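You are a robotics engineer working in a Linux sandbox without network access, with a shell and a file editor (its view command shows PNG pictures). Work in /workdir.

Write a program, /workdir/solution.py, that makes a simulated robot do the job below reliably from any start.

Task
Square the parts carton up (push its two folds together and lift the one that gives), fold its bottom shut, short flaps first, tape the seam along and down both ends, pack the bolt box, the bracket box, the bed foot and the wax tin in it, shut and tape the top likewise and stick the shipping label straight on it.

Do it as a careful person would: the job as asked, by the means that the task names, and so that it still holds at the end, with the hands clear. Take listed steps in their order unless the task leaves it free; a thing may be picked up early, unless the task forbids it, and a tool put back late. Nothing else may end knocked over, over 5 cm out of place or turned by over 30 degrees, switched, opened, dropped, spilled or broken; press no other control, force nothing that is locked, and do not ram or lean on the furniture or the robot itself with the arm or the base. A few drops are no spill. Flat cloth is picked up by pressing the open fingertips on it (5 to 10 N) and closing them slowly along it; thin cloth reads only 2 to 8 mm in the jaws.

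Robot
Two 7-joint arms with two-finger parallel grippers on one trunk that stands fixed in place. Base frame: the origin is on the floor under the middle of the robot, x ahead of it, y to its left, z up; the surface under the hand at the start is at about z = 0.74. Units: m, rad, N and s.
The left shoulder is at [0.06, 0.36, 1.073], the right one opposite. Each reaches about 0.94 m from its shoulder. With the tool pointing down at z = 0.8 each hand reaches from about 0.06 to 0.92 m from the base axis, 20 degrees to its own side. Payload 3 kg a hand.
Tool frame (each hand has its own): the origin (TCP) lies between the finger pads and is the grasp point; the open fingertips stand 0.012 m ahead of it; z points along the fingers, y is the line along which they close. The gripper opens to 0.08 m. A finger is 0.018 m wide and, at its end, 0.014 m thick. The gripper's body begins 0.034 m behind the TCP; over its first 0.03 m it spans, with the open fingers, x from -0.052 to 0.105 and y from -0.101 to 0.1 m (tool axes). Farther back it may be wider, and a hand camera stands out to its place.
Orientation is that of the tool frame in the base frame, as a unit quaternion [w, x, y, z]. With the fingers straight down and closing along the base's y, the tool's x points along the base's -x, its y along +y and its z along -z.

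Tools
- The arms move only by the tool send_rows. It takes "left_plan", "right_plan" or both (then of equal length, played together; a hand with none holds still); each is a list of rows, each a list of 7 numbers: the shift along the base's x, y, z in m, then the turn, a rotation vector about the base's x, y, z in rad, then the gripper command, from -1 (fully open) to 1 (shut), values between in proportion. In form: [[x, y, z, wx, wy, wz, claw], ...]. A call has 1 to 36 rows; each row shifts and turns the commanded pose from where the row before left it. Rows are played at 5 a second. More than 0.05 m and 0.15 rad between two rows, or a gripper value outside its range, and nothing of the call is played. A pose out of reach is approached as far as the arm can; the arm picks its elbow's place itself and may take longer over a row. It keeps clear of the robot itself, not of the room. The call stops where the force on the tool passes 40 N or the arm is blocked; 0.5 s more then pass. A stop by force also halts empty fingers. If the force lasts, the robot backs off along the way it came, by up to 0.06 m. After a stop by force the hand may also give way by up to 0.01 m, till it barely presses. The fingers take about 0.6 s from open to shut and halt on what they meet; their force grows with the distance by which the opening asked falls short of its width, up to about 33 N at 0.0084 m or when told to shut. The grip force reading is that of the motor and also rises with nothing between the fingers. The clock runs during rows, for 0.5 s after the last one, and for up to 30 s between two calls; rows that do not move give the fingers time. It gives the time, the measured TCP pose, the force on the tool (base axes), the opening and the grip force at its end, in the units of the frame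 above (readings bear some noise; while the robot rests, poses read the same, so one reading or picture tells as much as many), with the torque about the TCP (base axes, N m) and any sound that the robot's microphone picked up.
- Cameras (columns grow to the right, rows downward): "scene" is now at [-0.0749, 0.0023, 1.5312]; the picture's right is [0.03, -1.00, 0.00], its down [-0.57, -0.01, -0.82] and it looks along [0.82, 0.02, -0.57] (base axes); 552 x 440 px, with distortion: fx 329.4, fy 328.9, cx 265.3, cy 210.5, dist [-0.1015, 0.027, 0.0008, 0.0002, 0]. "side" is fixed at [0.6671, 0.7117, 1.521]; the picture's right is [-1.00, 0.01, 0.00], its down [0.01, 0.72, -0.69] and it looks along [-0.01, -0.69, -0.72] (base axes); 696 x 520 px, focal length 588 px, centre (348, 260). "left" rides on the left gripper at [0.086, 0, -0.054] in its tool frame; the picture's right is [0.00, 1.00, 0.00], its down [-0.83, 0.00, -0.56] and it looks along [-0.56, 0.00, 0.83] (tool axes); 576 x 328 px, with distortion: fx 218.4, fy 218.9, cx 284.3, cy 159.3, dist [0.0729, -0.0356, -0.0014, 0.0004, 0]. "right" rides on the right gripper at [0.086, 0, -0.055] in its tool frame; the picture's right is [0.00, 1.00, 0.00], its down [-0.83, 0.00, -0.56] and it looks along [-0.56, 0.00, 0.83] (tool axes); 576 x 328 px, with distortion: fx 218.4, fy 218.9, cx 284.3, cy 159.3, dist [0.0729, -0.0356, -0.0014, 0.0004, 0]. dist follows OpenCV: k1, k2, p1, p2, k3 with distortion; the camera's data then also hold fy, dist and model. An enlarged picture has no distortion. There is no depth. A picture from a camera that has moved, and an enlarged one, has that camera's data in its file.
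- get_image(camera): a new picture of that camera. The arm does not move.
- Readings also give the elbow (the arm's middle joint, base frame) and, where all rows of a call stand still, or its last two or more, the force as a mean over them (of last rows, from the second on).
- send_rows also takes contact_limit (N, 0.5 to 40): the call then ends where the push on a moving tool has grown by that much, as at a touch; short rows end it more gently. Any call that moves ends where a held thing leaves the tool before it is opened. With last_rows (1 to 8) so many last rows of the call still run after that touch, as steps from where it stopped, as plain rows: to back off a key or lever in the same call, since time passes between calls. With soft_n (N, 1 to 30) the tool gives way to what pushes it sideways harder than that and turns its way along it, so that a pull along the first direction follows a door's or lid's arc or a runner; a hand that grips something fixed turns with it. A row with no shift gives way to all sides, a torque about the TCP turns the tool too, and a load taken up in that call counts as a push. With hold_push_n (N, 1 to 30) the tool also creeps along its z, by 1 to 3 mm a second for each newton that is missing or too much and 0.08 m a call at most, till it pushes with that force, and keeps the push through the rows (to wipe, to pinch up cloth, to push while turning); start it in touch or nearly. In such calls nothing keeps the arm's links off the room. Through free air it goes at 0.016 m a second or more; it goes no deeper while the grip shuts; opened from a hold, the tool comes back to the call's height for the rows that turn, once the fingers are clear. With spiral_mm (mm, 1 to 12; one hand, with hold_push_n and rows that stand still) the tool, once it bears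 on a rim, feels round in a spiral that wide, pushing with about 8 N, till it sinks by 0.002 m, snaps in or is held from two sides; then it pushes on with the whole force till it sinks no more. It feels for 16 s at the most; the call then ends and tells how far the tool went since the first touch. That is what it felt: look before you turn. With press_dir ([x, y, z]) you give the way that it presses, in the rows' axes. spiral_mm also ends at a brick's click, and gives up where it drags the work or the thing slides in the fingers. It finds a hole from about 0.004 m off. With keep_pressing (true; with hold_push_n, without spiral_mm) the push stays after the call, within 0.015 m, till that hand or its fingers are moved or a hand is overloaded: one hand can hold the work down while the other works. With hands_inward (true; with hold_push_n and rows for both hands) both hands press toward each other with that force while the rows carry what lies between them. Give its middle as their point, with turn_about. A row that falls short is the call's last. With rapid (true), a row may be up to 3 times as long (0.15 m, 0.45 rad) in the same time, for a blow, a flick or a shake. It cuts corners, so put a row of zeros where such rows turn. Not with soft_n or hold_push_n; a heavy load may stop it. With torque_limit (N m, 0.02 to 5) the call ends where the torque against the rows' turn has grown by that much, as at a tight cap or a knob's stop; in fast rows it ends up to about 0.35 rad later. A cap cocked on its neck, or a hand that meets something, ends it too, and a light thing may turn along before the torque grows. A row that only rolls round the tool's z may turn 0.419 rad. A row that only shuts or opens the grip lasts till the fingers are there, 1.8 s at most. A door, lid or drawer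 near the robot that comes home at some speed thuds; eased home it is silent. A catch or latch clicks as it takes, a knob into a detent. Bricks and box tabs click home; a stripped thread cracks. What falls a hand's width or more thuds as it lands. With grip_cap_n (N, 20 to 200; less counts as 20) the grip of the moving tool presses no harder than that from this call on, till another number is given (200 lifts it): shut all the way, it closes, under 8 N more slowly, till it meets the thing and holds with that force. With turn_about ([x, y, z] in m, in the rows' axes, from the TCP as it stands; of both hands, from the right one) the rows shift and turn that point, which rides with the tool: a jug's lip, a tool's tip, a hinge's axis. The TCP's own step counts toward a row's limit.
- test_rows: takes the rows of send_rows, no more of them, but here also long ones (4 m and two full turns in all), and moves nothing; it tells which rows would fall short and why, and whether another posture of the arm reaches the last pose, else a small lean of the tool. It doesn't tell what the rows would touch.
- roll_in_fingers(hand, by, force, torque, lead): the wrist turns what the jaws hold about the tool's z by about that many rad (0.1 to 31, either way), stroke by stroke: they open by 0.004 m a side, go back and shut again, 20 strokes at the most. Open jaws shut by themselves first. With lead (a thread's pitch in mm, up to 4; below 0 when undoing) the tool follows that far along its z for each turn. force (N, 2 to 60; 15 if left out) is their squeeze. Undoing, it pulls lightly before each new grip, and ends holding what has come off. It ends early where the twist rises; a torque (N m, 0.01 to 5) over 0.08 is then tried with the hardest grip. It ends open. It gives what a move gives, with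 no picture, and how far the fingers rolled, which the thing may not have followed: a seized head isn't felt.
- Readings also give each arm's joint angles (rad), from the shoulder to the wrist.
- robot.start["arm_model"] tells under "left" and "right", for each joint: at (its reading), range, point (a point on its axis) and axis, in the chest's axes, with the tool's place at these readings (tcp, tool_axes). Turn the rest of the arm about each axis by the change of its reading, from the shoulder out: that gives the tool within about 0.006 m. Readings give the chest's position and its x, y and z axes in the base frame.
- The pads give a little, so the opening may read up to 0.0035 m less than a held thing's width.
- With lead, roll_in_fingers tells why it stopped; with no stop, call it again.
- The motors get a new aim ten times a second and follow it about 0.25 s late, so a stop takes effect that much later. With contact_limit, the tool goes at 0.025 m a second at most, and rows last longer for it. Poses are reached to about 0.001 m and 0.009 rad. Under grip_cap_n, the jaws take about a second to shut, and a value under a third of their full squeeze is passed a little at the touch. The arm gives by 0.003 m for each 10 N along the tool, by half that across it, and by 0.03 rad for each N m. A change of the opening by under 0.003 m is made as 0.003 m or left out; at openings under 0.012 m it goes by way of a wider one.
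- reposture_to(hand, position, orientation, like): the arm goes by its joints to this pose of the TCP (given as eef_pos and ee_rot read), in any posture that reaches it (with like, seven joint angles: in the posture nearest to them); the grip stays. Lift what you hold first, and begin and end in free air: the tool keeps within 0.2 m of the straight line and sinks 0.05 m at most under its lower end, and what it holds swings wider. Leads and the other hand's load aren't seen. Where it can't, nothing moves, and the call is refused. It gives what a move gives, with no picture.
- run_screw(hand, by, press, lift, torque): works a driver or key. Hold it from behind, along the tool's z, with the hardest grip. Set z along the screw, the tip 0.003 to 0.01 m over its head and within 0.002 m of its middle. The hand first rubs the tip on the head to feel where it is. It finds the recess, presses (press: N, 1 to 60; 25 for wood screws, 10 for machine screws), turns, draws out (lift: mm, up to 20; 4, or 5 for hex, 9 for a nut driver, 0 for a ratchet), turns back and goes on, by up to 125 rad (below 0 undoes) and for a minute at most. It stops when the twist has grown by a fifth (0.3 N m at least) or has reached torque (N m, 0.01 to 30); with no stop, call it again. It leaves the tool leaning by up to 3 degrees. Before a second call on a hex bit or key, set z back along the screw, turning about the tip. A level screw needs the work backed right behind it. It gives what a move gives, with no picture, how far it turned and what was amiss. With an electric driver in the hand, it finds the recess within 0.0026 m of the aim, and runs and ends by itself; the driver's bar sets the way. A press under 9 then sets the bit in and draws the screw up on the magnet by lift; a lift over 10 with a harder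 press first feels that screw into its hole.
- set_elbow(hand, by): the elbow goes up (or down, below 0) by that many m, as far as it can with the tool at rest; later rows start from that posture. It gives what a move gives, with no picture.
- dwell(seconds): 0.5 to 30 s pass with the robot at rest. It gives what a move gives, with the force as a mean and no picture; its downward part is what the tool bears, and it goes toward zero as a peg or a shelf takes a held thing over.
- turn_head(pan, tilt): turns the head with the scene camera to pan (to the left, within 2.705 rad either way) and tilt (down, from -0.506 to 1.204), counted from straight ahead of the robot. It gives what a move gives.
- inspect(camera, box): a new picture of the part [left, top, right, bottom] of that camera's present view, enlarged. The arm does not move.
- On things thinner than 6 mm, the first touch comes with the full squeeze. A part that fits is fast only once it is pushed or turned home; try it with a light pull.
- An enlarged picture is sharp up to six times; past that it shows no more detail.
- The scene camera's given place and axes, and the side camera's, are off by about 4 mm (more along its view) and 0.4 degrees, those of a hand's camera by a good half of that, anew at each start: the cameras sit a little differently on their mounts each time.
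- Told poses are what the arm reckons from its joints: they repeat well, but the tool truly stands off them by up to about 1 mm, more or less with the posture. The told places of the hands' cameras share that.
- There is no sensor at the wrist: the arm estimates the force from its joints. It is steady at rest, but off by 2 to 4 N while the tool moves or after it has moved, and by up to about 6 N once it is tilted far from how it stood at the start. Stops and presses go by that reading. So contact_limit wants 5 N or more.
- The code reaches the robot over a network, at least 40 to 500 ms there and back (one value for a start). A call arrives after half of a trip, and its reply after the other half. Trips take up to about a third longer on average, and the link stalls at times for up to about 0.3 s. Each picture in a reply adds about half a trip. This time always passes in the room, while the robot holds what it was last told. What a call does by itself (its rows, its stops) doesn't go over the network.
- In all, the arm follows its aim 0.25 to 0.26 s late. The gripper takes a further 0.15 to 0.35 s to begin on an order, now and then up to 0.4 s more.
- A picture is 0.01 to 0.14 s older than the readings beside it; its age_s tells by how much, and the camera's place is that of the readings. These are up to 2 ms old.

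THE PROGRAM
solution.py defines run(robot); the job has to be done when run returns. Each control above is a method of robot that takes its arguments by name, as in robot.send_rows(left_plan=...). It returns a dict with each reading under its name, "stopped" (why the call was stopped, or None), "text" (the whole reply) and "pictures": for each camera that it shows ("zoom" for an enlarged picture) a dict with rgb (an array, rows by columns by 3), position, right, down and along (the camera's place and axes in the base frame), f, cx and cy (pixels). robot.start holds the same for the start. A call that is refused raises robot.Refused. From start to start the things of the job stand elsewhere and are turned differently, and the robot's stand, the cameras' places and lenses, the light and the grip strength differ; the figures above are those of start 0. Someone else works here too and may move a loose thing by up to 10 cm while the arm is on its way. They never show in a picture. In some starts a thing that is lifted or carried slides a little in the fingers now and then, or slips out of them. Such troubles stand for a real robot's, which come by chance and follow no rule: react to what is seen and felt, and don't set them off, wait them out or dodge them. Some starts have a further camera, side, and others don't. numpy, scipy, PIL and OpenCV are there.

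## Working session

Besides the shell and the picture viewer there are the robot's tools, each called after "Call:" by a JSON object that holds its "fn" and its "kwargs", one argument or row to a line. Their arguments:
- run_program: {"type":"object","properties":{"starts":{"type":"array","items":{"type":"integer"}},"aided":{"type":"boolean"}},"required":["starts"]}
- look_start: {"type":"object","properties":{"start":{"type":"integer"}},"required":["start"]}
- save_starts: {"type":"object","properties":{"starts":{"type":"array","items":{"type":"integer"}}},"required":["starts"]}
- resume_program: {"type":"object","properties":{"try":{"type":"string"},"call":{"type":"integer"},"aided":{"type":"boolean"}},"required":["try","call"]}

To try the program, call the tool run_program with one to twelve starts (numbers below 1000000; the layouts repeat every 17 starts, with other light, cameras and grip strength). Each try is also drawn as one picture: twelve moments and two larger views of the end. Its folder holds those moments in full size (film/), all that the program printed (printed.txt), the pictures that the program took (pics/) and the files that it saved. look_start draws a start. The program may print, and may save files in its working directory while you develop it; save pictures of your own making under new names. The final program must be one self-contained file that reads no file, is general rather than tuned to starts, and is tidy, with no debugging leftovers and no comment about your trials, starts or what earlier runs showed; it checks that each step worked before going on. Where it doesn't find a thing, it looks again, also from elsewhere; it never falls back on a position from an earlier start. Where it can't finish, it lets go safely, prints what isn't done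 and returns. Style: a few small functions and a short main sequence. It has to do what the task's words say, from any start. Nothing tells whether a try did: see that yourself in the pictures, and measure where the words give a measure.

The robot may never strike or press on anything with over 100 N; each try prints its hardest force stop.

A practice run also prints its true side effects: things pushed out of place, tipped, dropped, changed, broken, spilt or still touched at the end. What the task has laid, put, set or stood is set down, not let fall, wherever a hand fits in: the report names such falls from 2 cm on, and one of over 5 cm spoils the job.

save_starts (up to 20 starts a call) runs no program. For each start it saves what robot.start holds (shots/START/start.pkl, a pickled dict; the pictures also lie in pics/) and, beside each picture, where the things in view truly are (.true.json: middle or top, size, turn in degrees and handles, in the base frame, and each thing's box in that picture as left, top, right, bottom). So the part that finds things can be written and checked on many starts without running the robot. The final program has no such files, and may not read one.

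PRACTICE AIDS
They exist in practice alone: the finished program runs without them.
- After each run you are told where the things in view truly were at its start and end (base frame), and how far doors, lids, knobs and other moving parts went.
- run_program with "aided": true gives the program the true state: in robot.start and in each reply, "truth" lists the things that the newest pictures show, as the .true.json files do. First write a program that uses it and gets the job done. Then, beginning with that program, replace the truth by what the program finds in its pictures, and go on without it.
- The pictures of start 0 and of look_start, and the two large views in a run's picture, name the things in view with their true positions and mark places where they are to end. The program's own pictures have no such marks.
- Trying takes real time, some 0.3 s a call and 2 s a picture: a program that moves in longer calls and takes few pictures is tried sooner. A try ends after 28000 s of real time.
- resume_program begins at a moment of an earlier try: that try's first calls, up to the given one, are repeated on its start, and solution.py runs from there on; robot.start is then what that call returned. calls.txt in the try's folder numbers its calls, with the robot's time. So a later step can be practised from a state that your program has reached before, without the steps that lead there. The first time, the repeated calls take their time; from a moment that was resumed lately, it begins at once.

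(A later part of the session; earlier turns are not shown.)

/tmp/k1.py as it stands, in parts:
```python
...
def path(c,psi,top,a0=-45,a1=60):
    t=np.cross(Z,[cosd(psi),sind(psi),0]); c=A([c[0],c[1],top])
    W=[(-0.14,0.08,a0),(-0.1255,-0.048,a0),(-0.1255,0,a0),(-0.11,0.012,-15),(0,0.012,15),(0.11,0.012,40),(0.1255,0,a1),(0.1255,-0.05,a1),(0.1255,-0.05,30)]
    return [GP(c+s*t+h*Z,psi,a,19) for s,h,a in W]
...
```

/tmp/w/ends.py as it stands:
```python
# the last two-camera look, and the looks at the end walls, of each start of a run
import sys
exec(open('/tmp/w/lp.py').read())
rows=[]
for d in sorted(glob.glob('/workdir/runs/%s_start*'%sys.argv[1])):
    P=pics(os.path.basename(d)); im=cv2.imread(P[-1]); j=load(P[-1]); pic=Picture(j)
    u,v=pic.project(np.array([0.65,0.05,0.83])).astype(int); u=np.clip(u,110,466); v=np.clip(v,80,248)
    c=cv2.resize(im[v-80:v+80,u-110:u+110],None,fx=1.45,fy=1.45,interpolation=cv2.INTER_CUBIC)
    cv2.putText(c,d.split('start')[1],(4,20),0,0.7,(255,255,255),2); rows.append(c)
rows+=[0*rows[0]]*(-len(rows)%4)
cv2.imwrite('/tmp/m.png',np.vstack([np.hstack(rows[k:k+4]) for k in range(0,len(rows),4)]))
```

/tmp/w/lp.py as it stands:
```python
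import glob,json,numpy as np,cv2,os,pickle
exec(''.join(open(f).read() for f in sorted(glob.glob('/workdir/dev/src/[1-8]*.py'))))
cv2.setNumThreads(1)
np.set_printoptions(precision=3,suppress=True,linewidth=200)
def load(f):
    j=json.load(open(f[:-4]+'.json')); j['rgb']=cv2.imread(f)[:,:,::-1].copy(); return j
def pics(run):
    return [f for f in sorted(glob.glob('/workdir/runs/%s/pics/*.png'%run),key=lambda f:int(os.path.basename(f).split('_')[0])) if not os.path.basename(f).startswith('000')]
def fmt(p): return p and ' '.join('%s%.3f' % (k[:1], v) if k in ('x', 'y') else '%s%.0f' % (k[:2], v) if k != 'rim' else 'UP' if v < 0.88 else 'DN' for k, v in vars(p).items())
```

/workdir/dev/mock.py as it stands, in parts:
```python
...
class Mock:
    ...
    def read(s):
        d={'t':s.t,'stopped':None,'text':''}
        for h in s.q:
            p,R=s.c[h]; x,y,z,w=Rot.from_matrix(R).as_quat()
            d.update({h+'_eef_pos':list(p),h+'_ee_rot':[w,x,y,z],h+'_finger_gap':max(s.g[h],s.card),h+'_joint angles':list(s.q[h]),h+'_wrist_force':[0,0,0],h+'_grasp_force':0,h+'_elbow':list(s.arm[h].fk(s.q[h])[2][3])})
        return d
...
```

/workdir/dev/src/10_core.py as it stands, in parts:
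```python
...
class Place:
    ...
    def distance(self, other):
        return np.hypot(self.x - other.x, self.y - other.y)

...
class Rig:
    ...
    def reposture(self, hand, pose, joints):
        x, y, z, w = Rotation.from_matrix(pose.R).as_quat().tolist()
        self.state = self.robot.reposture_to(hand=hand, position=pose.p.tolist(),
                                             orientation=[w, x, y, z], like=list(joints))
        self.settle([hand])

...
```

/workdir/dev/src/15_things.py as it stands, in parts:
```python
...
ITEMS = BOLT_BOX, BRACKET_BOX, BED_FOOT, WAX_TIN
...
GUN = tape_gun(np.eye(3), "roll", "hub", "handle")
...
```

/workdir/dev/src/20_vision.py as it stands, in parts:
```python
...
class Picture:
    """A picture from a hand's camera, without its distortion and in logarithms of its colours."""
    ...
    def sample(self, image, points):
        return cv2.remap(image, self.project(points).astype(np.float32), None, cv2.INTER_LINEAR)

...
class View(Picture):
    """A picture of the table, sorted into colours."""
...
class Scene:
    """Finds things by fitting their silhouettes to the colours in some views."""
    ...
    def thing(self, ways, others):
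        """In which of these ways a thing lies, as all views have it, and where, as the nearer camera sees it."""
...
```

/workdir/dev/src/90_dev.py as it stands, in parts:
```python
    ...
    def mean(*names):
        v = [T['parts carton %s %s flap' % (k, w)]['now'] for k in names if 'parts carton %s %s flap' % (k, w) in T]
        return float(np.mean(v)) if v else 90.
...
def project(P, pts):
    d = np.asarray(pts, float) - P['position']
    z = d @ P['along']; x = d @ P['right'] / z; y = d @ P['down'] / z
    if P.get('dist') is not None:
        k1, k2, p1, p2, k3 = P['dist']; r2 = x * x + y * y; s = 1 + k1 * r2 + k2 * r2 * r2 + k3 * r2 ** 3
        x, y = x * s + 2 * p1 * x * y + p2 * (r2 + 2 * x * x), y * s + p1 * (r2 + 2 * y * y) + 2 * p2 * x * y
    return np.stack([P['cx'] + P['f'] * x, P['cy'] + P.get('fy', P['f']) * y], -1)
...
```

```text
truly, at the end (base frame, m): parts carton middle [0.584, 0.014, 0.792], turned 135.0 degrees; bolt box middle [0.655, 0.089, 0.759], turned 45.0 degrees; parts carton inside top [0.638, 0.069, 0.748], turned 135.0 degrees; bracket box middle [0.658, 0.093, 0.792], turned 46.0 degrees; bed foot middle [0.6, 0.038, 0.761], turned 15.0 degrees; wax tin middle [0.602, 0.036, 0.792], turned -27.0 degrees; shipping label middle [0.616, 0.036, 0.845], turned -134.0 degrees; parts carton right top flap middle [0.585, 0.124, 0.836], turned to 94.7 degrees (shut 90.0, open 0.0); parts carton back top flap middle [0.661, 0.101, 0.843], turned to 90.3 degrees (shut 90.0, open 0.0); parts carton front top flap middle [0.611, 0.041, 0.843], turned to 90.3 degrees (shut 90.0, open 0.0); parts carton right wall middle [0.557, 0.15, 0.792], turned to 87.6 degrees (shut 90.0, open 0.0); parts carton left top flap middle [0.687, 0.018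, 0.839], turned to 90.1 degrees (shut 90.0, open 0.0)
truly, parts that move: parts carton left bottom flap turns from 90 (shut) to 0 (open) degrees: 0 at the start, 0 to 152.5 on the way, 89.7 at the end; parts carton front bottom flap turns from 90 (shut) to 0 (open) degrees: 0 at the start, -1.4 to 90.4 on the way, 90 at the end; parts carton left wall turns from 90 (shut) to 0 (open) degrees: 2 at the start, 2 to 135.1 on the way, 87.6 at the end; parts carton back bottom flap turns from 90 (shut) to 0 (open) degrees: 0 at the start, -2.3 to 90.5 on the way, 90 at the end; parts carton back wall turns from 90 (shut) to 0 (open) degrees: 178 at the start, 45 to 178 on the way, 92.4 at the end; parts carton left top flap turns from 90 (shut) to 0 (open) degrees: 0 at the start, -76.7 to 158 on the way, 90.1 at the end; parts carton front top flap turns from 90 (shut) to 0 (open) degrees: 0 at the start, -113 to 90.4 on the way, 90.3 at the end; parts carton back top flap turns from 90 (shut) to 0 (open) degrees: 0 at the start, -116.4 to 90.5 on the way, 90.3 at the end
The carton is packed, taped and labelled.

start 246: the program ran to its end; ended at 784 s after 346 calls; force stops 0; side effects: none; picture: runs/078_start246/film.png
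truly, at the start (base frame, m): parts carton middle [0.68, 0.177, 0.742], turned -75.0 degrees; bolt box middle [0.865, 0.285, 0.756], turned 134.0 degrees; parts carton inside top [0.636, 0.166, 0.818], turned -75.0 degrees; bracket box middle [0.849, -0.395, 0.757], turned -141.0 degrees; bed foot middle [0.603, 0.403, 0.758], turned 99.0 degrees; wax tin middle [0.626, -0.375, 0.752], turned -24.0 degrees; shipping label middle [0.842, 0.443, 0.815], turned -110.0 degrees; parts carton back bottom flap middle [0.633, 0.009, 0.751], turned to 0.0 degrees (shut 90.0, open 0.0); parts carton right bottom flap middle [0.646, -0.023, 0.744], turned to -0.0 degrees (shut 90.0, open 0.0); parts carton back wall middle [0.719, 0.033, 0.751], turned to 178.0 degrees (shut 90.0, open 0.0); parts carton front bottom flap middle [0.594, 0.154, 0.742], turned to 0.0 degrees (shut 90.0, open 0.0); parts carton left bottom flap middle [0.588, 0.189, 0.748], turned to 0.0 degrees (shut 90.0, open 0.0); parts carton left wall middle [0.67, 0.211, 0.748], turned to 2.0 degrees (shut 90.0, open 0.0); red tape gun middle [0.764, -0.221, 0.769], turned 10.0 degrees; parts carton left top flap middle [0.752, 0.233, 0.748], turned to 0.0 degrees (shut 90.0, open 0.0); parts carton right top flap middle [0.81, 0.021, 0.744], turned to -0.0 degrees (shut 90.0, open 0.0)
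truly, at the end (base frame, m): parts carton middle [0.608, -0.012, 0.792], turned 134.0 degrees; bolt box middle [0.684, 0.064, 0.759], turned -136.0 degrees; parts carton inside top [0.663, 0.042, 0.748], turned 134.0 degrees; bracket box middle [0.682, 0.066, 0.792], turned -136.0 degrees; bed foot middle [0.628, 0.015, 0.761], turned 99.0 degrees; wax tin middle [0.628, 0.014, 0.792], turned -69.0 degrees; shipping label middle [0.641, 0.017, 0.845], turned -135.0 degrees; parts carton right top flap middle [0.611, 0.098, 0.836], turned to 94.3 degrees (shut 90.0, open 0.0); parts carton front top flap middle [0.636, 0.015, 0.843], turned to 90.3 degrees (shut 90.0, open 0.0); parts carton back top flap middle [0.687, 0.073, 0.843], turned to 90.2 degrees (shut 90.0, open 0.0); parts carton left top flap middle [0.711, -0.01, 0.837], turned to 93.1 degrees (shut 90.0, open 0.0); parts carton right wall middle [0.583, 0.124, 0.792], turned to 87.5 degrees (shut 90.0, open 0.0)
truly, parts that move: parts carton back bottom flap turns from 90 (shut) to 0 (open) degrees: 0 at the start, -2.2 to 90.5 on the way, 90 at the end; parts carton right bottom flap turns from 90 (shut) to 0 (open) degrees: -0 at the start, -0 to 172 on the way, 94.1 at the end; parts carton back wall turns from 90 (shut) to 0 (open) degrees: 178 at the start, 45 to 178 on the way, 92.5 at the end; parts carton front bottom flap turns from 90 (shut) to 0 (open) degrees: 0 at the start, -1.5 to 90.4 on the way, 90 at the end; parts carton left bottom flap turns from 90 (shut) to 0 (open) degrees: 0 at the start, 0 to 153.7 on the way, 89.7 at the end; parts carton left wall turns from 90 (shut) to 0 (open) degrees: 2 at the start, 2 to 135.1 on the way, 87.5 at the end; parts carton left top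 flap turns from 90 (shut) to 0 (open) degrees: 0 at the start, -76.2 to 162.1 on the way, 93.1 at the end; parts carton right top flap turns from 90 (shut) to 0 (open) degrees: -0 at the start, -76.3 to 164.2 on the way, 94.3 at the end
The carton is packed, taped and labelled.

start 247: the program ran to its end; ended at 731 s after 347 calls; force stops 0; side effects: none; picture: runs/078_start247/film.png
truly, at the start (base frame, m): parts carton middle [0.693, 0.081, 0.742], turned -89.0 degrees; bolt box middle [0.655, 0.387, 0.756], turned 45.0 degrees; parts carton inside top [0.649, 0.08, 0.818], turned -89.0 degrees; bracket box middle [0.797, -0.498, 0.757], turned -118.0 degrees; bed foot middle [0.691, 0.24, 0.758], turned -91.0 degrees; wax tin middle [0.644, -0.488, 0.752], turned -151.0 degrees; shipping label middle [0.886, 0.2, 0.815], turned -89.0 degrees; parts carton back bottom flap middle [0.608, -0.071, 0.751], turned to 0.0 degrees (shut 90.0, open 0.0); parts carton back wall middle [0.697, -0.069, 0.751], turned to 178.0 degrees (shut 90.0, open 0.0); parts carton left bottom flap middle [0.607, 0.114, 0.748], turned to 0.0 degrees (shut 90.0, open 0.0); parts carton front bottom flap middle [0.604, 0.079, 0.742], turned to 0.0 degrees (shut 90.0, open 0.0); red tape gun middle [0.764, -0.321, 0.769], turned 10.0 degrees; parts carton back top flap middle [0.785, -0.067, 0.751], turned to 0.0 degrees (shut 90.0, open 0.0); parts carton left wall middle [0.692, 0.116, 0.748], turned to 2.0 degrees (shut 90.0, open 0.0)
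truly, at the end (base frame, m): parts carton middle [0.609, -0.008, 0.792], turned 135.0 degrees; bolt box middle [0.682, 0.073, 0.759], turned 45.0 degrees; parts carton inside top [0.663, 0.047, 0.748], turned 135.0 degrees; bed foot middle [0.629, 0.014, 0.761], turned -120.0 degrees; wax tin middle [0.632, 0.018, 0.792], turned -162.0 degrees; shipping label middle [0.646, 0.017, 0.845], turned -133.0 degrees; parts carton right top flap middle [0.609, 0.102, 0.837], turned to 92.9 degrees (shut 90.0, open 0.0); parts carton front top flap middle [0.636, 0.019, 0.843], turned to 90.3 degrees (shut 90.0, open 0.0); parts carton back top flap middle [0.686, 0.078, 0.843], turned to 90.2 degrees (shut 90.0, open 0.0); parts carton left top flap middle [0.712, -0.004, 0.838], turned to 91.6 degrees (shut 90.0, open 0.0); parts carton right wall middle [0.581, 0.128, 0.792], turned to 87.6 degrees (shut 90.0, open 0.0)
truly, parts that move: parts carton back bottom flap turns from 90 (shut) to 0 (open) degrees: 0 at the start, -2.3 to 90.5 on the way, 90 at the end; parts carton back wall turns from 90 (shut) to 0 (open) degrees: 178 at the start, 45 to 178 on the way, 92.4 at the end; parts carton left bottom flap turns from 90 (shut) to 0 (open) degrees: 0 at the start, 0 to 159.3 on the way, 89.7 at the end; parts carton front bottom flap turns from 90 (shut) to 0 (open) degrees: 0 at the start, -1.5 to 90.4 on the way, 90 at the end; parts carton back top flap turns from 90 (shut) to 0 (open) degrees: 0 at the start, -114.4 to 90.4 on the way, 90.2 at the end; parts carton left wall turns from 90 (shut) to 0 (open) degrees: 2 at the start, 2 to 135.1 on the way, 87.6 at the end; parts carton left top flap turns from 90 (shut) to 0 (open) degrees: 0 at the start,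 -77.3 to 160.9 on the way, 91.6 at the end; parts carton front top flap turns from 90 (shut) to 0 (open) degrees: 0 at the start, -113.6 to 90.4 on the way, 90.3 at the end
The carton is packed, taped and labelled.

start 248: the program ran to its end; ended at 760 s after 344 calls; force stops 0; side effects: none; picture: runs/078_start248/film.png
truly, at the start (base frame, m): parts carton middle [0.715, 0.195, 0.742], turned -90.0 degrees; bolt box middle [0.601, 0.412, 0.756], turned -167.0 degrees; parts carton inside top [0.67, 0.195, 0.818], turned -90.0 degrees; bracket box middle [0.824, -0.357, 0.757], turned -27.0 degrees; bed foot middle [0.941, 0.259, 0.758], turned 156.0 degrees; wax tin middle [0.671, -0.371, 0.752], turned 0.0 degrees; shipping label middle [0.856, 0.43, 0.815], turned -90.0 degrees; parts carton left bottom flap middle [0.63, 0.23, 0.748], turned to 0.0 degrees (shut 90.0, open 0.0); parts carton front bottom flap middle [0.626, 0.195, 0.742], turned to 0.0 degrees (shut 90.0, open 0.0); parts carton left wall middle [0.715, 0.23, 0.748], turned to 2.0 degrees (shut 90.0, open 0.0); parts carton back bottom flap middle [0.626, 0.045, 0.751], turned to 0.0 degrees (shut 90.0, open 0.0); red tape gun middle [0.764, -0.171, 0.769], turned 10.0 degrees; parts carton left top flap middle [0.8, 0.23, 0.748], turned to 0.0 degrees (shut 90.0, open 0.0); parts carton back wall middle [0.715, 0.045, 0.751], turned to 178.0 degrees (shut 90.0, open 0.0); parts carton front top flap middle [0.804, 0.195, 0.742], turned to 0.0 degrees (shut 90.0, open 0.0); parts carton back top flap middle [0.804, 0.045, 0.751], turned to 0.0 degrees (shut 90.0, open 0.0)
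truly, at the end (base frame, m): parts carton middle [0.59, 0.017, 0.792], turned 136.0 degrees; bolt box middle [0.661, 0.097, 0.759], turned 46.0 degrees; parts carton inside top [0.643, 0.073, 0.748], turned 136.0 degrees; bracket box middle [0.662, 0.097, 0.792], turned 46.0 degrees; bed foot middle [0.607, 0.039, 0.761], turned 20.0 degrees; wax tin middle [0.609, 0.041, 0.792], turned 1.0 degrees; shipping label middle [0.624, 0.045, 0.845], turned -133.0 degrees; parts carton right top flap middle [0.589, 0.127, 0.836], turned to 94.5 degrees (shut 90.0, open 0.0); parts carton back top flap middle [0.666, 0.105, 0.843], turned to 90.3 degrees (shut 90.0, open 0.0); parts carton front top flap middle [0.616, 0.045, 0.843], turned to 90.3 degrees (shut 90.0, open 0.0); parts carton right wall middle [0.561, 0.153, 0.792], turned to 87.5 degrees (shut 90.0, open 0.0); parts carton left top flap middle [0.693, 0.022, 0.839], turned to 90.8 degrees (shut 90.0, open 0.0)
truly, parts that move: parts carton left bottom flap turns from 90 (shut) to 0 (open) degrees: 0 at the start, 0 to 160.1 on the way, 89.7 at the end; parts carton front bottom flap turns from 90 (shut) to 0 (open) degrees: 0 at the start, -1.5 to 90.4 on the way, 90 at the end; parts carton left wall turns from 90 (shut) to 0 (open) degrees: 2 at the start, 2 to 135.1 on the way, 87.5 at the end; parts carton back bottom flap turns from 90 (shut) to 0 (open) degrees: 0 at the start, -2.3 to 90.4 on the way, 90 at the end; parts carton left top flap turns from 90 (shut) to 0 (open) degrees: 0 at the start, -76.8 to 158.7 on the way, 90.8 at the end; parts carton back wall turns from 90 (shut) to 0 (open) degrees: 178 at the start, 45 to 178 on the way, 92.5 at the end; parts carton front top flap turns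 from 90 (shut) to 0 (open) degrees: 0 at the start, -112.5 to 90.4 on the way, 90.3 at the end; parts carton back top flap turns from 90 (shut) to 0 (open) degrees: 0 at the start, -116.3 to 90.5 on the way, 90.3 at the end
The carton is packed, taped and labelled.

start 249: the program ran to its end; ended at 749 s after 353 calls; force stops 0; side effects: none; picture: runs/078_start249/film.png
truly, at the start (base frame, m): parts carton middle [0.699, -0.121, 0.743], turned -113.0 degrees; bolt box middle [0.747, 0.271, 0.756], turned 21.0 degrees; parts carton inside top [0.657, -0.105, 0.82], turned -113.0 degrees; bracket box middle [0.755, -0.56, 0.757], turned -68.0 degrees; bed foot middle [0.858, 0.355, 0.758], turned 97.0 degrees; wax tin middle [0.632, -0.541, 0.752], turned -118.0 degrees; shipping label middle [0.886, 0.173, 0.815], turned -95.0 degrees; parts carton back bottom flap middle [0.559, -0.226, 0.751], turned to 0.0 degrees (shut 90.0, open 0.0); parts carton back wall middle [0.641, -0.26, 0.751], turned to 178.0 degrees (shut 90.0, open 0.0); parts carton back top flap middle [0.723, -0.294, 0.752], turned to 0.0 degrees (shut 90.0, open 0.0); red tape gun middle [0.764, -0.371, 0.769], turned 10.0 degrees; parts carton front bottom flap middle [0.617, -0.087, 0.743], turned to 0.0 degrees (shut 90.0, open 0.0); parts carton left bottom flap middle [0.634, -0.056, 0.75], turned to 0.0 degrees (shut 90.0, open 0.0); parts carton left wall middle [0.712, -0.089, 0.75], turned to 2.0 degrees (shut 90.0, open 0.0); parts carton front top flap middle [0.781, -0.156, 0.744], turned to 0.0 degrees (shut 90.0, open 0.0); parts carton left top flap middle [0.791, -0.122, 0.751], turned to 0.0 degrees (shut 90.0, open 0.0)
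truly, at the end (base frame, m): parts carton middle [0.611, -0.013, 0.792], turned 136.0 degrees; bolt box middle [0.685, 0.067, 0.759], turned -133.0 degrees; parts carton inside top [0.665, 0.042, 0.748], turned 136.0 degrees; bed foot middle [0.634, 0.013, 0.761], turned -36.0 degrees; wax tin middle [0.629, 0.014, 0.792], turned -117.0 degrees; shipping label middle [0.644, 0.011, 0.845], turned -134.0 degrees; parts carton right top flap middle [0.611, 0.097, 0.838], turned to 91.8 degrees (shut 90.0, open 0.0); parts carton front top flap middle [0.638, 0.015, 0.843], turned to 90.3 degrees (shut 90.0, open 0.0); parts carton back top flap middle [0.687, 0.074, 0.843], turned to 90.2 degrees (shut 90.0, open 0.0); parts carton left top flap middle [0.714, -0.008, 0.838], turned to 91.9 degrees (shut 90.0, open 0.0); parts carton right wall middle [0.582, 0.123, 0.792], turned to 87.5 degrees (shut 90.0, open 0.0)
truly, parts that move: parts carton back bottom flap turns from 90 (shut) to 0 (open) degrees: 0 at the start, -2.3 to 90.5 on the way, 90 at the end; parts carton back wall turns from 90 (shut) to 0 (open) degrees: 178 at the start, 45 to 178 on the way, 92.5 at the end; parts carton back top flap turns from 90 (shut) to 0 (open) degrees: 0 at the start, -114.6 to 90.4 on the way, 90.2 at the end; parts carton front bottom flap turns from 90 (shut) to 0 (open) degrees: 0 at the start, -1.4 to 90.4 on the way, 90 at the end; parts carton left bottom flap turns from 90 (shut) to 0 (open) degrees: 0 at the start, -0.2 to 159.2 on the way, 89.7 at the end; parts carton left wall turns from 90 (shut) to 0 (open) degrees: 2 at the start, 2 to 135.1 on the way, 87.5 at the end; parts carton front top flap turns from 90 (shut) to 0 (open) degrees: 0 at the start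, -113.1 to 90.4 on the way, 90.3 at the end; parts carton left top flap turns from 90 (shut) to 0 (open) degrees: 0 at the start, -76.1 to 161.2 on the way, 91.9 at the end
The carton is packed, taped and labelled.

start 250: the program ran to its end; ended at 688 s after 331 calls; force stops 0; side effects: none; picture: runs/078_start250/film.png
truly, at the start (base frame, m): parts carton middle [0.715, 0.045, 0.742], turned -90.0 degrees; bolt box middle [0.611, 0.328, 0.756], turned -166.0 degrees; parts carton inside top [0.67, 0.045, 0.818], turned -90.0 degrees; bracket box middle [0.864, -0.484, 0.757], turned 118.0 degrees; bed foot middle [0.852, 0.394, 0.758], turned -37.0 degrees; wax tin middle [0.68, -0.487, 0.752], turned 27.0 degrees; shipping label middle [0.856, 0.28, 0.815], turned -90.0 degrees; red tape gun middle [0.764, -0.321, 0.769], turned 10.0 degrees; parts carton back bottom flap middle [0.626, -0.105, 0.751], turned to 0.0 degrees (shut 90.0, open 0.0); parts carton back wall middle [0.715, -0.105, 0.751], turned to 178.0 degrees (shut 90.0, open 0.0); parts carton back top flap middle [0.804, -0.105, 0.751], turned to 0.0 degrees (shut 90.0, open 0.0); parts carton front bottom flap middle [0.626, 0.045, 0.742], turned to 0.0 degrees (shut 90.0, open 0.0); parts carton left bottom flap middle [0.63, 0.08, 0.748], turned to 0.0 degrees (shut 90.0, open 0.0)
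truly, at the end (base frame, m): parts carton middle [0.612, -0.009, 0.792], turned 136.0 degrees; bolt box middle [0.684, 0.073, 0.759], turned 45.0 degrees; parts carton inside top [0.666, 0.045, 0.748], turned 136.0 degrees; bracket box middle [0.686, 0.072, 0.792], turned -135.0 degrees; bed foot middle [0.636, 0.022, 0.761], turned -96.0 degrees; wax tin middle [0.634, 0.018, 0.792], turned -2.0 degrees; shipping label middle [0.646, 0.019, 0.845], turned -134.0 degrees; parts carton right top flap middle [0.612, 0.1, 0.838], turned to 91.8 degrees (shut 90.0, open 0.0); parts carton front top flap middle [0.639, 0.018, 0.843], turned to 90.2 degrees (shut 90.0, open 0.0); parts carton back top flap middle [0.689, 0.077, 0.843], turned to 90.2 degrees (shut 90.0, open 0.0); parts carton left top flap middle [0.716, -0.005, 0.838], turned to 91.0 degrees (shut 90.0, open 0.0); parts carton right wall middle [0.584, 0.126, 0.792], turned to 87.7 degrees (shut 90.0, open 0.0)
truly, parts that move: parts carton back bottom flap turns from 90 (shut) to 0 (open) degrees: 0 at the start, -2.4 to 90.5 on the way, 90 at the end; parts carton back wall turns from 90 (shut) to 0 (open) degrees: 178 at the start, 45 to 178 on the way, 92.3 at the end; parts carton back top flap turns from 90 (shut) to 0 (open) degrees: 0 at the start, -114.7 to 90.4 on the way, 90.2 at the end; parts carton front bottom flap turns from 90 (shut) to 0 (open) degrees: 0 at the start, -1.4 to 90.4 on the way, 90 at the end; parts carton left bottom flap turns from 90 (shut) to 0 (open) degrees: 0 at the start, 0 to 158.2 on the way, 89.7 at the end; parts carton left wall turns from 90 (shut) to 0 (open) degrees: 2 at the start, 2 to 135.1 on the way, 87.7 at the end; parts carton left top flap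 turns from 90 (shut) to 0 (open) degrees: 0 at the start, -77 to 160.4 on the way, 91 at the end; parts carton front top flap turns from 90 (shut) to 0 (open) degrees: 0 at the start, -113.9 to 90.3 on the way, 90.2 at the end
The carton is packed, taped and labelled.

start 251: the program ran to its end; ended at 974 s after 473 calls; force stops 0; side effects: none; picture: runs/078_start251/film.png
truly, at the start (base frame, m): parts carton middle [0.715, 0.095, 0.742], turned -90.0 degrees; bolt box middle [0.813, 0.473, 0.756], turned -8.0 degrees; parts carton inside top [0.67, 0.095, 0.818], turned -90.0 degrees; bracket box middle [0.711, -0.484, 0.757], turned -121.0 degrees; bed foot middle [0.626, 0.328, 0.758], turned 38.0 degrees; wax tin middle [0.847, -0.43, 0.752], turned 155.0 degrees; shipping label middle [0.856, 0.33, 0.815], turned -90.0 degrees; parts carton right bottom flap middle [0.63, -0.09, 0.744], turned to -0.0 degrees (shut 90.0, open 0.0); parts carton back bottom flap middle [0.626, -0.055, 0.751], turned to 0.0 degrees (shut 90.0, open 0.0); parts carton back wall middle [0.715, -0.055, 0.751], turned to 178.0 degrees (shut 90.0, open 0.0); parts carton front bottom flap middle [0.626, 0.095, 0.742], turned to 0.0 degrees (shut 90.0, open 0.0); red tape gun middle [0.764, -0.271, 0.769], turned 10.0 degrees; parts carton left bottom flap middle [0.63, 0.13, 0.748], turned to 0.0 degrees (shut 90.0, open 0.0); parts carton back top flap middle [0.804, -0.055, 0.751], turned to 0.0 degrees (shut 90.0, open 0.0); parts carton left wall middle [0.715, 0.13, 0.748], turned to 2.0 degrees (shut 90.0, open 0.0)
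truly, at the end (base frame, m): parts carton middle [0.609, -0.022, 0.792], turned 135.0 degrees; bolt box middle [0.681, 0.054, 0.759], turned 46.0 degrees; parts carton inside top [0.663, 0.032, 0.748], turned 135.0 degrees; bracket box middle [0.681, 0.057, 0.792], turned -135.0 degrees; bed foot middle [0.629, 0.004, 0.761], turned 24.0 degrees; wax tin middle [0.626, 0.002, 0.792], turned 80.0 degrees; shipping label middle [0.64, 0.0, 0.845], turned -134.0 degrees; parts carton right top flap middle [0.609, 0.088, 0.836], turned to 94.6 degrees (shut 90.0, open 0.0); parts carton front top flap middle [0.636, 0.005, 0.843], turned to 90.3 degrees (shut 90.0, open 0.0); parts carton left top flap middle [0.712, -0.018, 0.839], turned to 90.0 degrees (shut 90.0, open 0.0); parts carton back top flap middle [0.686, 0.065, 0.843], turned to 90.3 degrees (shut 90.0, open 0.0); parts carton right wall middle [0.581, 0.113, 0.792], turned to 87.4 degrees (shut 90.0, open 0.0)
truly, parts that move: parts carton right bottom flap turns from 90 (shut) to 0 (open) degrees: -0 at the start, -0 to 170.6 on the way, 92.8 at the end; parts carton back bottom flap turns from 90 (shut) to 0 (open) degrees: 0 at the start, -2.4 to 90.5 on the way, 90 at the end; parts carton back wall turns from 90 (shut) to 0 (open) degrees: 178 at the start, 45 to 178 on the way, 92.6 at the end; parts carton front bottom flap turns from 90 (shut) to 0 (open) degrees: 0 at the start, -1.5 to 90.4 on the way, 90 at the end; parts carton left bottom flap turns from 90 (shut) to 0 (open) degrees: 0 at the start, 0 to 156.4 on the way, 89.7 at the end; parts carton back top flap turns from 90 (shut) to 0 (open) degrees: 0 at the start, -114.5 to 90.5 on the way, 90.3 at the end; parts carton left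 wall turns from 90 (shut) to 0 (open) degrees: 2 at the start, 2 to 135.1 on the way, 87.4 at the end; parts carton left top flap turns from 90 (shut) to 0 (open) degrees: 0 at the start, -77.1 to 157 on the way, 90 at the end
The carton is packed, taped and labelled.

start 252: the program ran to its end; ended at 923 s after 391 calls; force stops 0; side effects: none; picture: runs/078_start252/film.png
truly, at the start (base frame, m): parts carton middle [0.715, 0.095, 0.742], turned -90.0 degrees; bolt box middle [0.91, 0.174, 0.756], turned -165.0 degrees; parts carton inside top [0.67, 0.095, 0.818], turned -90.0 degrees; bracket box middle [0.879, -0.418, 0.757], turned 89.0 degrees; bed foot middle [0.792, 0.47, 0.758], turned 39.0 degrees; wax tin middle [0.799, -0.483, 0.752], turned 31.0 degrees; shipping label middle [0.856, 0.33, 0.815], turned -90.0 degrees; parts carton right bottom flap middle [0.63, -0.09, 0.744], turned to -0.0 degrees (shut 90.0, open 0.0); parts carton back bottom flap middle [0.626, -0.055, 0.751], turned to 0.0 degrees (shut 90.0, open 0.0); parts carton back wall middle [0.715, -0.055, 0.751], turned to 178.0 degrees (shut 90.0, open 0.0); red tape gun middle [0.764, -0.271, 0.769], turned 10.0 degrees; parts carton back top flap middle [0.804, -0.055, 0.751], turned to 0.0 degrees (shut 90.0, open 0.0); parts carton front bottom flap middle [0.626, 0.095, 0.742], turned to 0.0 degrees (shut 90.0, open 0.0); parts carton left bottom flap middle [0.63, 0.13, 0.748], turned to 0.0 degrees (shut 90.0, open 0.0); parts carton left wall middle [0.715, 0.13, 0.748], turned to 2.0 degrees (shut 90.0, open 0.0); parts carton front top flap middle [0.804, 0.095, 0.742], turned to 0.0 degrees (shut 90.0, open 0.0)
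truly, at the end (base frame, m): parts carton middle [0.609, -0.016, 0.792], turned 136.0 degrees; bolt box middle [0.68, 0.064, 0.759], turned 47.0 degrees; parts carton inside top [0.662, 0.039, 0.748], turned 136.0 degrees; bracket box middle [0.681, 0.068, 0.792], turned 46.0 degrees; bed foot middle [0.627, 0.013, 0.761], turned -5.0 degrees; wax tin middle [0.628, 0.009, 0.792], turned 3.0 degrees; shipping label middle [0.638, 0.013, 0.845], turned -133.0 degrees; parts carton right top flap middle [0.607, 0.094, 0.834], turned to 98.0 degrees (shut 90.0, open 0.0); parts carton front top flap middle [0.635, 0.012, 0.843], turned to 90.3 degrees (shut 90.0, open 0.0); parts carton back top flap middle [0.684, 0.072, 0.843], turned to 90.3 degrees (shut 90.0, open 0.0); parts carton left top flap middle [0.712, -0.01, 0.839], turned to 90.0 degrees (shut 90.0, open 0.0); parts carton right wall middle [0.579, 0.119, 0.792], turned to 87.5 degrees (shut 90.0, open 0.0)
truly, parts that move: parts carton right bottom flap turns from 90 (shut) to 0 (open) degrees: -0 at the start, -0 to 172 on the way, 95.3 at the end; parts carton back bottom flap turns from 90 (shut) to 0 (open) degrees: 0 at the start, -2.5 to 90.6 on the way, 90 at the end; parts carton back wall turns from 90 (shut) to 0 (open) degrees: 178 at the start, 45 to 178 on the way, 92.5 at the end; parts carton back top flap turns from 90 (shut) to 0 (open) degrees: 0 at the start, -114.6 to 90.5 on the way, 90.3 at the end; parts carton front bottom flap turns from 90 (shut) to 0 (open) degrees: 0 at the start, -1.5 to 90.4 on the way, 90 at the end; parts carton left bottom flap turns from 90 (shut) to 0 (open) degrees: 0 at the start, 0 to 154.4 on the way, 89.7 at the end; parts carton left wall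 turns from 90 (shut) to 0 (open) degrees: 2 at the start, 2 to 135.1 on the way, 87.5 at the end; parts carton front top flap turns from 90 (shut) to 0 (open) degrees: 0 at the start, -113.8 to 90.4 on the way, 90.3 at the end
The carton is packed, taped and labelled.

start 253: the program ran to its end; ended at 784 s after 358 calls; force stops 0; side effects: none; picture: runs/078_start253/film.png
truly, at the start (base frame, m): parts carton middle [0.703, 0.102, 0.742], turned -83.0 degrees; bolt box middle [0.658, 0.331, 0.756], turned -15.0 degrees; parts carton inside top [0.659, 0.096, 0.818], turned -83.0 degrees; bracket box middle [0.888, -0.417, 0.757], turned 34.0 degrees; bed foot middle [0.801, 0.445, 0.758], turned 31.0 degrees; wax tin middle [0.731, -0.453, 0.752], turned 152.0 degrees; shipping label middle [0.879, 0.248, 0.815], turned -75.0 degrees; parts carton left bottom flap middle [0.614, 0.126, 0.748], turned to 0.0 degrees (shut 90.0, open 0.0); parts carton left wall middle [0.699, 0.137, 0.748], turned to 2.0 degrees (shut 90.0, open 0.0); parts carton front bottom flap middle [0.615, 0.091, 0.742], turned to 0.0 degrees (shut 90.0, open 0.0); parts carton back bottom flap middle [0.633, -0.058, 0.751], turned to 0.0 degrees (shut 90.0, open 0.0); parts carton left top flap middle [0.783, 0.147, 0.748], turned to 0.0 degrees (shut 90.0, open 0.0); parts carton right bottom flap middle [0.642, -0.092, 0.744], turned to -0.0 degrees (shut 90.0, open 0.0); parts carton front top flap middle [0.791, 0.113, 0.742], turned to 0.0 degrees (shut 90.0, open 0.0); parts carton back wall middle [0.721, -0.047, 0.751], turned to 178.0 degrees (shut 90.0, open 0.0); parts carton right wall middle [0.726, -0.082, 0.744], turned to 2.0 degrees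 (shut 90.0, open 0.0)
truly, at the end (base frame, m): parts carton middle [0.602, -0.014, 0.792], turned 135.0 degrees; bolt box middle [0.678, 0.063, 0.759], turned -135.0 degrees; parts carton inside top [0.656, 0.04, 0.748], turned 135.0 degrees; bracket box middle [0.671, 0.058, 0.792], turned 45.0 degrees; bed foot middle [0.626, 0.017, 0.768], turned -55.0 degrees; wax tin middle [0.621, 0.009, 0.804], turned 151.0 degrees; shipping label middle [0.636, 0.009, 0.845], turned -134.0 degrees; parts carton right top flap middle [0.603, 0.096, 0.837], turned to 93.8 degrees (shut 90.0, open 0.0); parts carton front top flap middle [0.629, 0.013, 0.843], turned to 90.3 degrees (shut 90.0, open 0.0); parts carton back top flap middle [0.679, 0.072, 0.843], turned to 90.2 degrees (shut 90.0, open 0.0); parts carton left top flap middle [0.705, -0.011, 0.838], turned to 92.1 degrees (shut 90.0, open 0.0); parts carton right wall middle [0.575, 0.122, 0.792], turned to 87.5 degrees (shut 90.0, open 0.0)
truly, parts that move: parts carton left bottom flap turns from 90 (shut) to 0 (open) degrees: 0 at the start, 0 to 154.9 on the way, 89.7 at the end; parts carton left wall turns from 90 (shut) to 0 (open) degrees: 2 at the start, 2 to 135.1 on the way, 87.5 at the end; parts carton front bottom flap turns from 90 (shut) to 0 (open) degrees: 0 at the start, -1.5 to 90.4 on the way, 90 at the end; parts carton back bottom flap turns from 90 (shut) to 0 (open) degrees: 0 at the start, -2.3 to 90.5 on the way, 90 at the end; parts carton left top flap turns from 90 (shut) to 0 (open) degrees: 0 at the start, -77.7 to 161.4 on the way, 92.1 at the end; parts carton right bottom flap turns from 90 (shut) to 0 (open) degrees: -0 at the start, -0 to 172 on the way, 93.7 at the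 end; parts carton front top flap turns from 90 (shut) to 0 (open) degrees: 0 at the start, -113.9 to 90.4 on the way, 90.3 at the end; parts carton back wall turns from 90 (shut) to 0 (open) degrees: 178 at the start, 45 to 178 on the way, 92.5 at the end
The carton is packed, taped and labelled.
```

```bash
cd /workdir; python /tmp/w/ends.py 078; cat > /tmp/w/inside.py <<'E'
# the last look into the open carton, the two end walls after the top taping, and the gun's resting place
import sys
exec(open('/tmp/w/lp.py').read())
from multiprocessing import Pool
def crop(f,p,w,h,s):
    im=cv2.imread(f); u,v=Picture(load(f)).project(np.array(p)).astype(int); u=np.clip(u,w,576-w); v=np.clip(v,h,328-h)
    return cv2.resize(im[v-h:v+h,u-w:u+w],None,fx=s,fy=s,interpolation=cv2.INTER_CUBIC)
def one(d):
    P=pics(os.path.basename(d)); last=None; ends=[]
    for f in P:
        j=json.load(open(f[:-4]+'.json'))
        if j['position'][2]<1.2 and j['position'][2]>1.0 and abs(j['right'][1])<0.2 and abs(j['along'][2]+0.83)<0.03: ends.append(f)
    home=[f for f in P if f.endswith('left.png') and json.load(open(f[:-4]+'.json'))['position'][2]>1.24]
    for f in home[::-1]:
        v=View(load(f)); pts=np.array([[[0.66+a,0.05+b,0.79] for a in np.linspace(-.06,.06,25)] for b in np.linspace(-.06,.06,25)])
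        if v.sample(v.shares['red'].astype(np.float32),pts).mean()>0.015 and v.sample(v.shares['orange'].astype(np.float32),pts).mean()<0.2: last=f; break
    last=last or home[-5]
    tiles=[crop(last,(0.66,0.05,0.8),50,40,2)]+[cv2.resize(cv2.imread(f)[20:260,138:438],(200,160)) for f in ends[-2:]]
    tiles+=[0*tiles[0]]*(3-len(tiles))
    t=np.hstack(tiles); cv2.putText(t,d.split('start')[1],(4,20),0,0.7,(255,255,255),2); return t
with Pool() as p: rows=p.map(one,sorted(glob.glob('/workdir/runs/%s_start*'%sys.argv[1])))
rows+=[0*rows[0]]*(-len(rows)%2)
cv2.imwrite('/tmp/n.png',np.vstack([np.hstack(rows[k:k+2]) for k in range(0,len(rows),2)]))
E
python /tmp/w/inside.py 078
```

```text
(no output)
```

View /tmp/m.png

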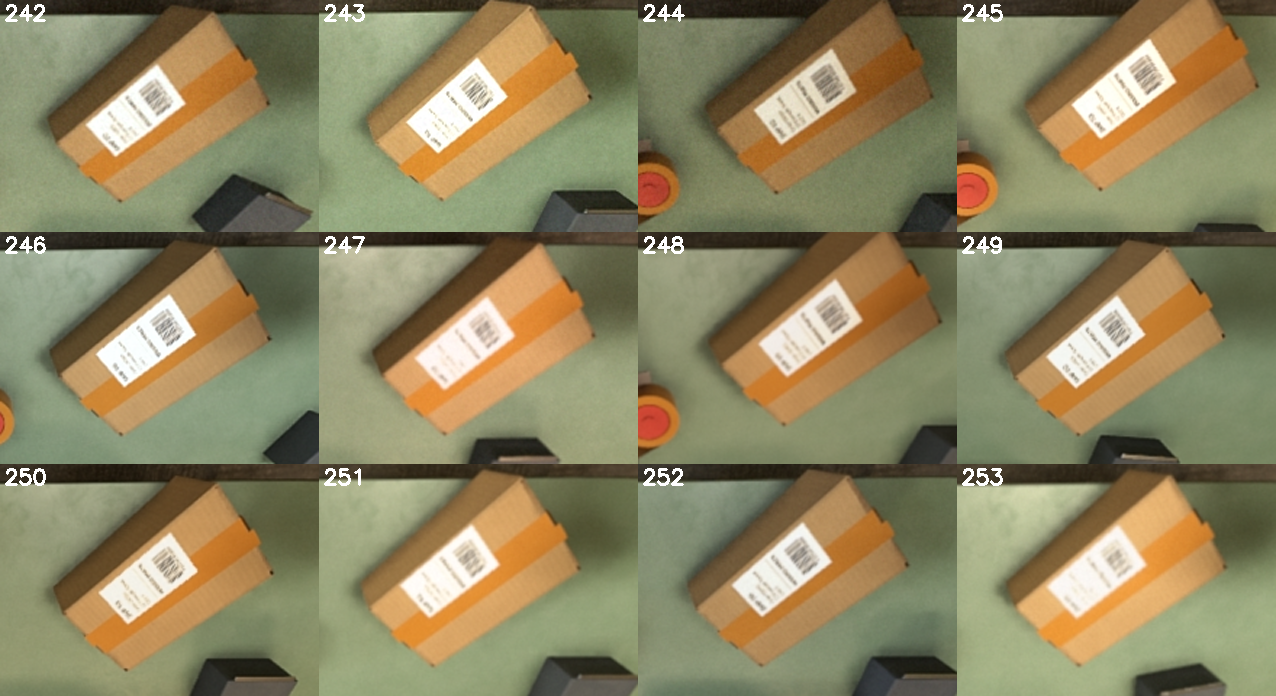

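View /tmp/n.png

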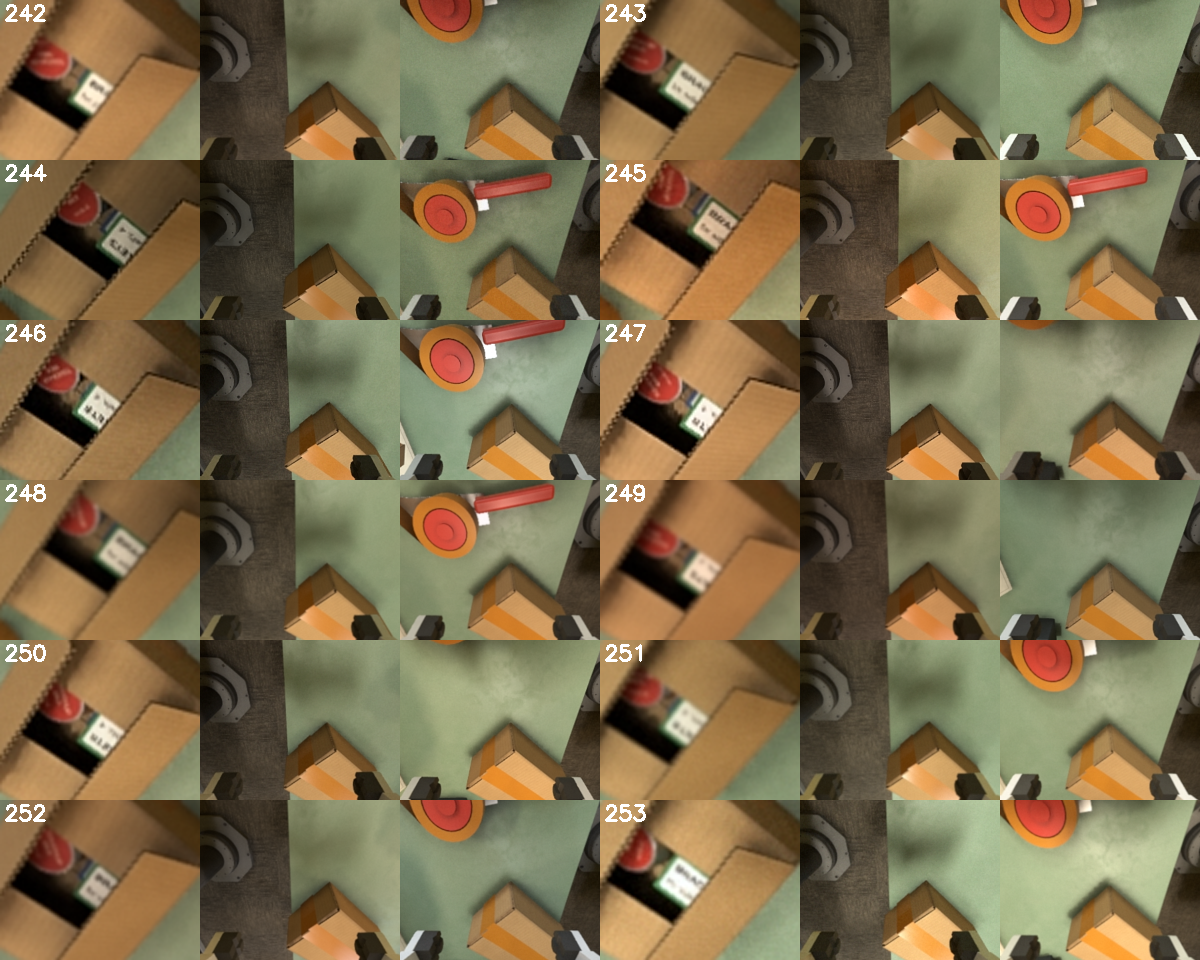

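```bash
cd /workdir; cat > /tmp/w/hist.py <<'E'
# what lay where at each look from the home pose, as the program's own finder has it
import sys
exec(open('/tmp/w/lp.py').read())
from multiprocessing import Pool
def one(d):
    P=pics(os.path.basename(d)); out=os.path.basename(d)[-3:]+':'; last={}
    calls=open(d+'/calls.txt').read().split('\n')
    nd=sum('dwell' in c for c in calls); ne=sum('set_elbow' in c for c in calls)
    out+=' dwells %d elbows %d'%(nd,ne)
    for a,b in zip(P,P[1:]):
        if not(a.endswith('left.png') and b.endswith('right.png')): continue
        A,B=load(a),load(b)
        if abs(A['position'][2]-1.264)>0.01 or abs(B['position'][2]-1.264)>0.01: continue
        s=Scene([A,B])
        for th in GUN,*ITEMS:
            r=s.thing([th],[]); p=r and r[1]; q=last.get(th.name,'new')
            if q!='new' and (bool(p)!=bool(q) or p and p.distance(q)>0.02): out+=' | #%s %s %s'%(os.path.basename(a)[:3],th.name.split()[-2],p and '%.2f,%.2f'%(p.x,p.y))
            last[th.name]=p
    return out
with Pool() as p: print('\n'.join(p.map(one,sorted(glob.glob('/workdir/runs/%s_start*'%sys.argv[1])))))
E
time python /tmp/w/hist.py 078 | cut -c1-900; cat /tmp/w/sheet.py
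```

```text
242: dwells 19 elbows 11 | #013 bed 0.88,0.04 | #031 bed None | #073 bolt None | #086 bolt 0.62,0.30 | #086 bed 0.70,0.42 | #094 bed None | #185 bolt None | #191 bolt 0.62,0.30 | #203 bed 0.70,0.42 | #220 bolt None | #220 bed None | #258 bracket None | #288 wax 0.65,-0.31
243: dwells 19 elbows 11 | #013 bed 0.82,0.45 | #041 wax 0.76,-0.49 | #054 bed None | #151 bed 0.82,0.45 | #169 wax 0.64,-0.31 | #195 bed None | #211 bolt None | #226 bracket None
244: dwells 19 elbows 11 | #053 bed 0.74,0.11 | #062 bed None | #072 bed 0.79,0.57 | #184 bed None | #208 bolt None | #223 bracket None | #253 wax None | #269 wax 0.64,-0.21
245: dwells 19 elbows 11 | #032 bed 0.86,0.22 | #056 bed None | #069 bed 0.76,0.09 | #078 bed None | #087 bed 0.85,0.22 | #196 bed None | #219 bolt None | #234 bracket None | #266 wax None | #282 wax 0.64,-0.21
246: dwells 19 elbows 11 | #032 bolt 0.82,0.26 | #057 bolt None | #070 bolt 0.82,0.26 | #221 bolt None | #237 bracket None | #267 wax 0.65,-0.26
247: dwells 19 elbows 11 | #189 bed 0.74,0.30 | #197 bed None | #220 bolt None | #235 bracket None | #265 wax 0.64,-0.36 | #348 tape 0.79,-0.31 | #348 wax 0.67,-0.36
248: dwells 19 elbows 11 | #013 bed 0.94,0.26 | #032 bed None | #070 bed 0.73,0.12 | #079 bed None | #088 bed 0.86,0.22 | #195 bed None | #218 bolt None | #233 bracket None | #264 wax 0.64,-0.22
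249: dwells 19 elbows 11 | #013 bed None | #013 wax 0.66,-0.41 | #024 bracket None | #049 bracket 0.76,-0.57 | #049 bed 0.86,0.35 | #071 bed None | #175 bed 0.59,0.21 | #185 bed None | #217 bolt None | #232 bracket None
250: dwells 19 elbows 11 | #072 bed 0.85,0.39 | #146 bed None | #174 bed 0.85,0.39 | #182 bed None | #206 bolt None | #221 bracket None | #251 wax 0.66,-0.36
251: dwells 31 elbows 23 | #013 bed 0.62,0.32 | #031 bolt 0.82,0.50 | #055 bed None | #077 bed 0.62,0.32 | #086 bed None | #177 bed 0.62,0.32 | #195 bed None | #219 bolt None | #234 bracket None | #264 wax None | #272 wax 0.65,-0.31 | #348 wax None | #414 wax 0.64,-0.31
252: dwells 19 elbows 11 | #022 bed 0.79,0.47 | #048 bolt 0.66,0.34 | #074 bracket 0.66,-0.42 | #074 bed None | #093 bed 0.79,0.47 | #128 bed None | #137 bed 0.79,0.47 | #246 bed None | #269 bolt None | #284 bracket None
253: dwells 19 elbows 11 | #013 bed None | #051 bed 0.80,0.44 | #060 bed None | #070 bed 0.80,0.44 | #145 bed None | #172 bed 0.80,0.44 | #181 bed None | #205 bolt None | #235 bracket None | #280 wax 0.64,-0.32
import sys,glob,cv2,numpy as np
T=[]
for a in sys.argv[2:]:
    r,n=a.split(':')
    for k in n.split(','):
        f=glob.glob(f'/workdir/runs/{r}/pics/{int(k):03d}_*.png')[0]
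        im=cv2.resize(cv2.imread(f),(432,246),interpolation=cv2.INTER_AREA); cv2.putText(im,r[-3:]+':'+k,(5,20),0,0.6,(0,255,255),2); T.append(im)
c=int(sys.argv[1])
while len(T)%c: T.append(0*T[0])
cv2.imwrite('/tmp/a.png',np.vstack([np.hstack(T[i:i+c]) for i in range(0,len(T),c)]))
real	1m5.015s
user	1m59.836s
sys	0m0.690s
```

```bash
cd /workdir; awk '{printf "%s:%s%s ", $1, substr($4,1,5), ($4=="dwell"?"@"$2:"")}' runs/078_start251/calls.txt | sed 's/send_/s/g; s/get_i/i/g; s/set_e/E/g; s/repos/R/g' | cut -d' ' -f255-460; ls runs/078_start251/pics | grep png | awk -F_ '$1>285' | tr '\n' ' ' | sed 's/.png//g; s/_left/L/g; s/_right/R/g'
```

```text
255:i 256:E 257:s 258:dwell@553.4 259:i 260:s 261:s 262:s 263:s 264:s 265:E 266:s 267:E 268:s 269:E 270:dwell@571.9 271:i 272:s 273:s 274:s 275:E 276:s 277:s 278:s 279:s 280:s 281:s 282:s 283:s 284:s 285:s 286:s 287:s 288:s 289:dwell@610.9 290:i 291:s 292:E 293:s 294:dwell@621.1 295:i 296:s 297:s 298:s 299:s 300:s 301:R 302:R 303:i 304:i 305:R 306:s 307:s 308:s 309:s 310:R 311:s 312:i 313:s 314:s 315:dwell@668.1 316:i 317:s 318:dwell@676.5 319:i 320:E 321:s 322:dwell@682.4 323:i 324:s 325:s 326:s 327:s 328:s 329:E 330:s 331:E 332:s 333:E 334:dwell@701.8 335:i 336:s 337:s 338:s 339:E 340:s 341:s 342:s 343:s 344:s 345:s 346:s 347:s 348:s 349:s 350:s 351:s 352:dwell@739.7 353:i 354:s 355:E 356:s 357:dwell@749.6 358:i 359:s 360:s 361:s 362:s 363:s 364:R 365:R 366:i 367:i 368:R 369:s 370:s 371:s 372:s 373:R 374:s 375:i 376:s 377:s 378:dwell@796.2 379:i 380:s 381:dwell@803.9 382:i 383:E 384:s 385:dwell@809.8 386:i 387:s 388:s 389:s 390:s 391:s 392:E 393:s 394:E 395:s 396:E 397:dwell@828.2 398:i 399:s 400:s 401:s 402:E 403:s 404:s 405:s 406:s 407:s 408:s 409:s 410:s 411:s 412:s 413:s 414:s 415:s 416:dwell@867.3 417:i 418:s 419:E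 420:s 421:dwell@876.5 422:i 423:s 424:s 425:s 426:s 427:s 428:R 429:R 430:i 431:i 432:s 433:i 434:i 435:s 436:i 437:i 438:R 439:s 440:i 441:s 442:s 443:s 444:i 445:s 446:s 447:s 448:s 449:s 450:s 451:s 452:s 453:s 454:s 455:s 456:s 457:s 458:s 459:s 460:s
289R 293R 297R 301R 313R 334R 339R 348L 349R 357R 361R 364R 369R 381R 400R 405R 414L 415R 423R 428R 431R 435R 447R 467R 472R 481L 482R 484L 485R 487L 488R 491L 495L 524L 525R 
```

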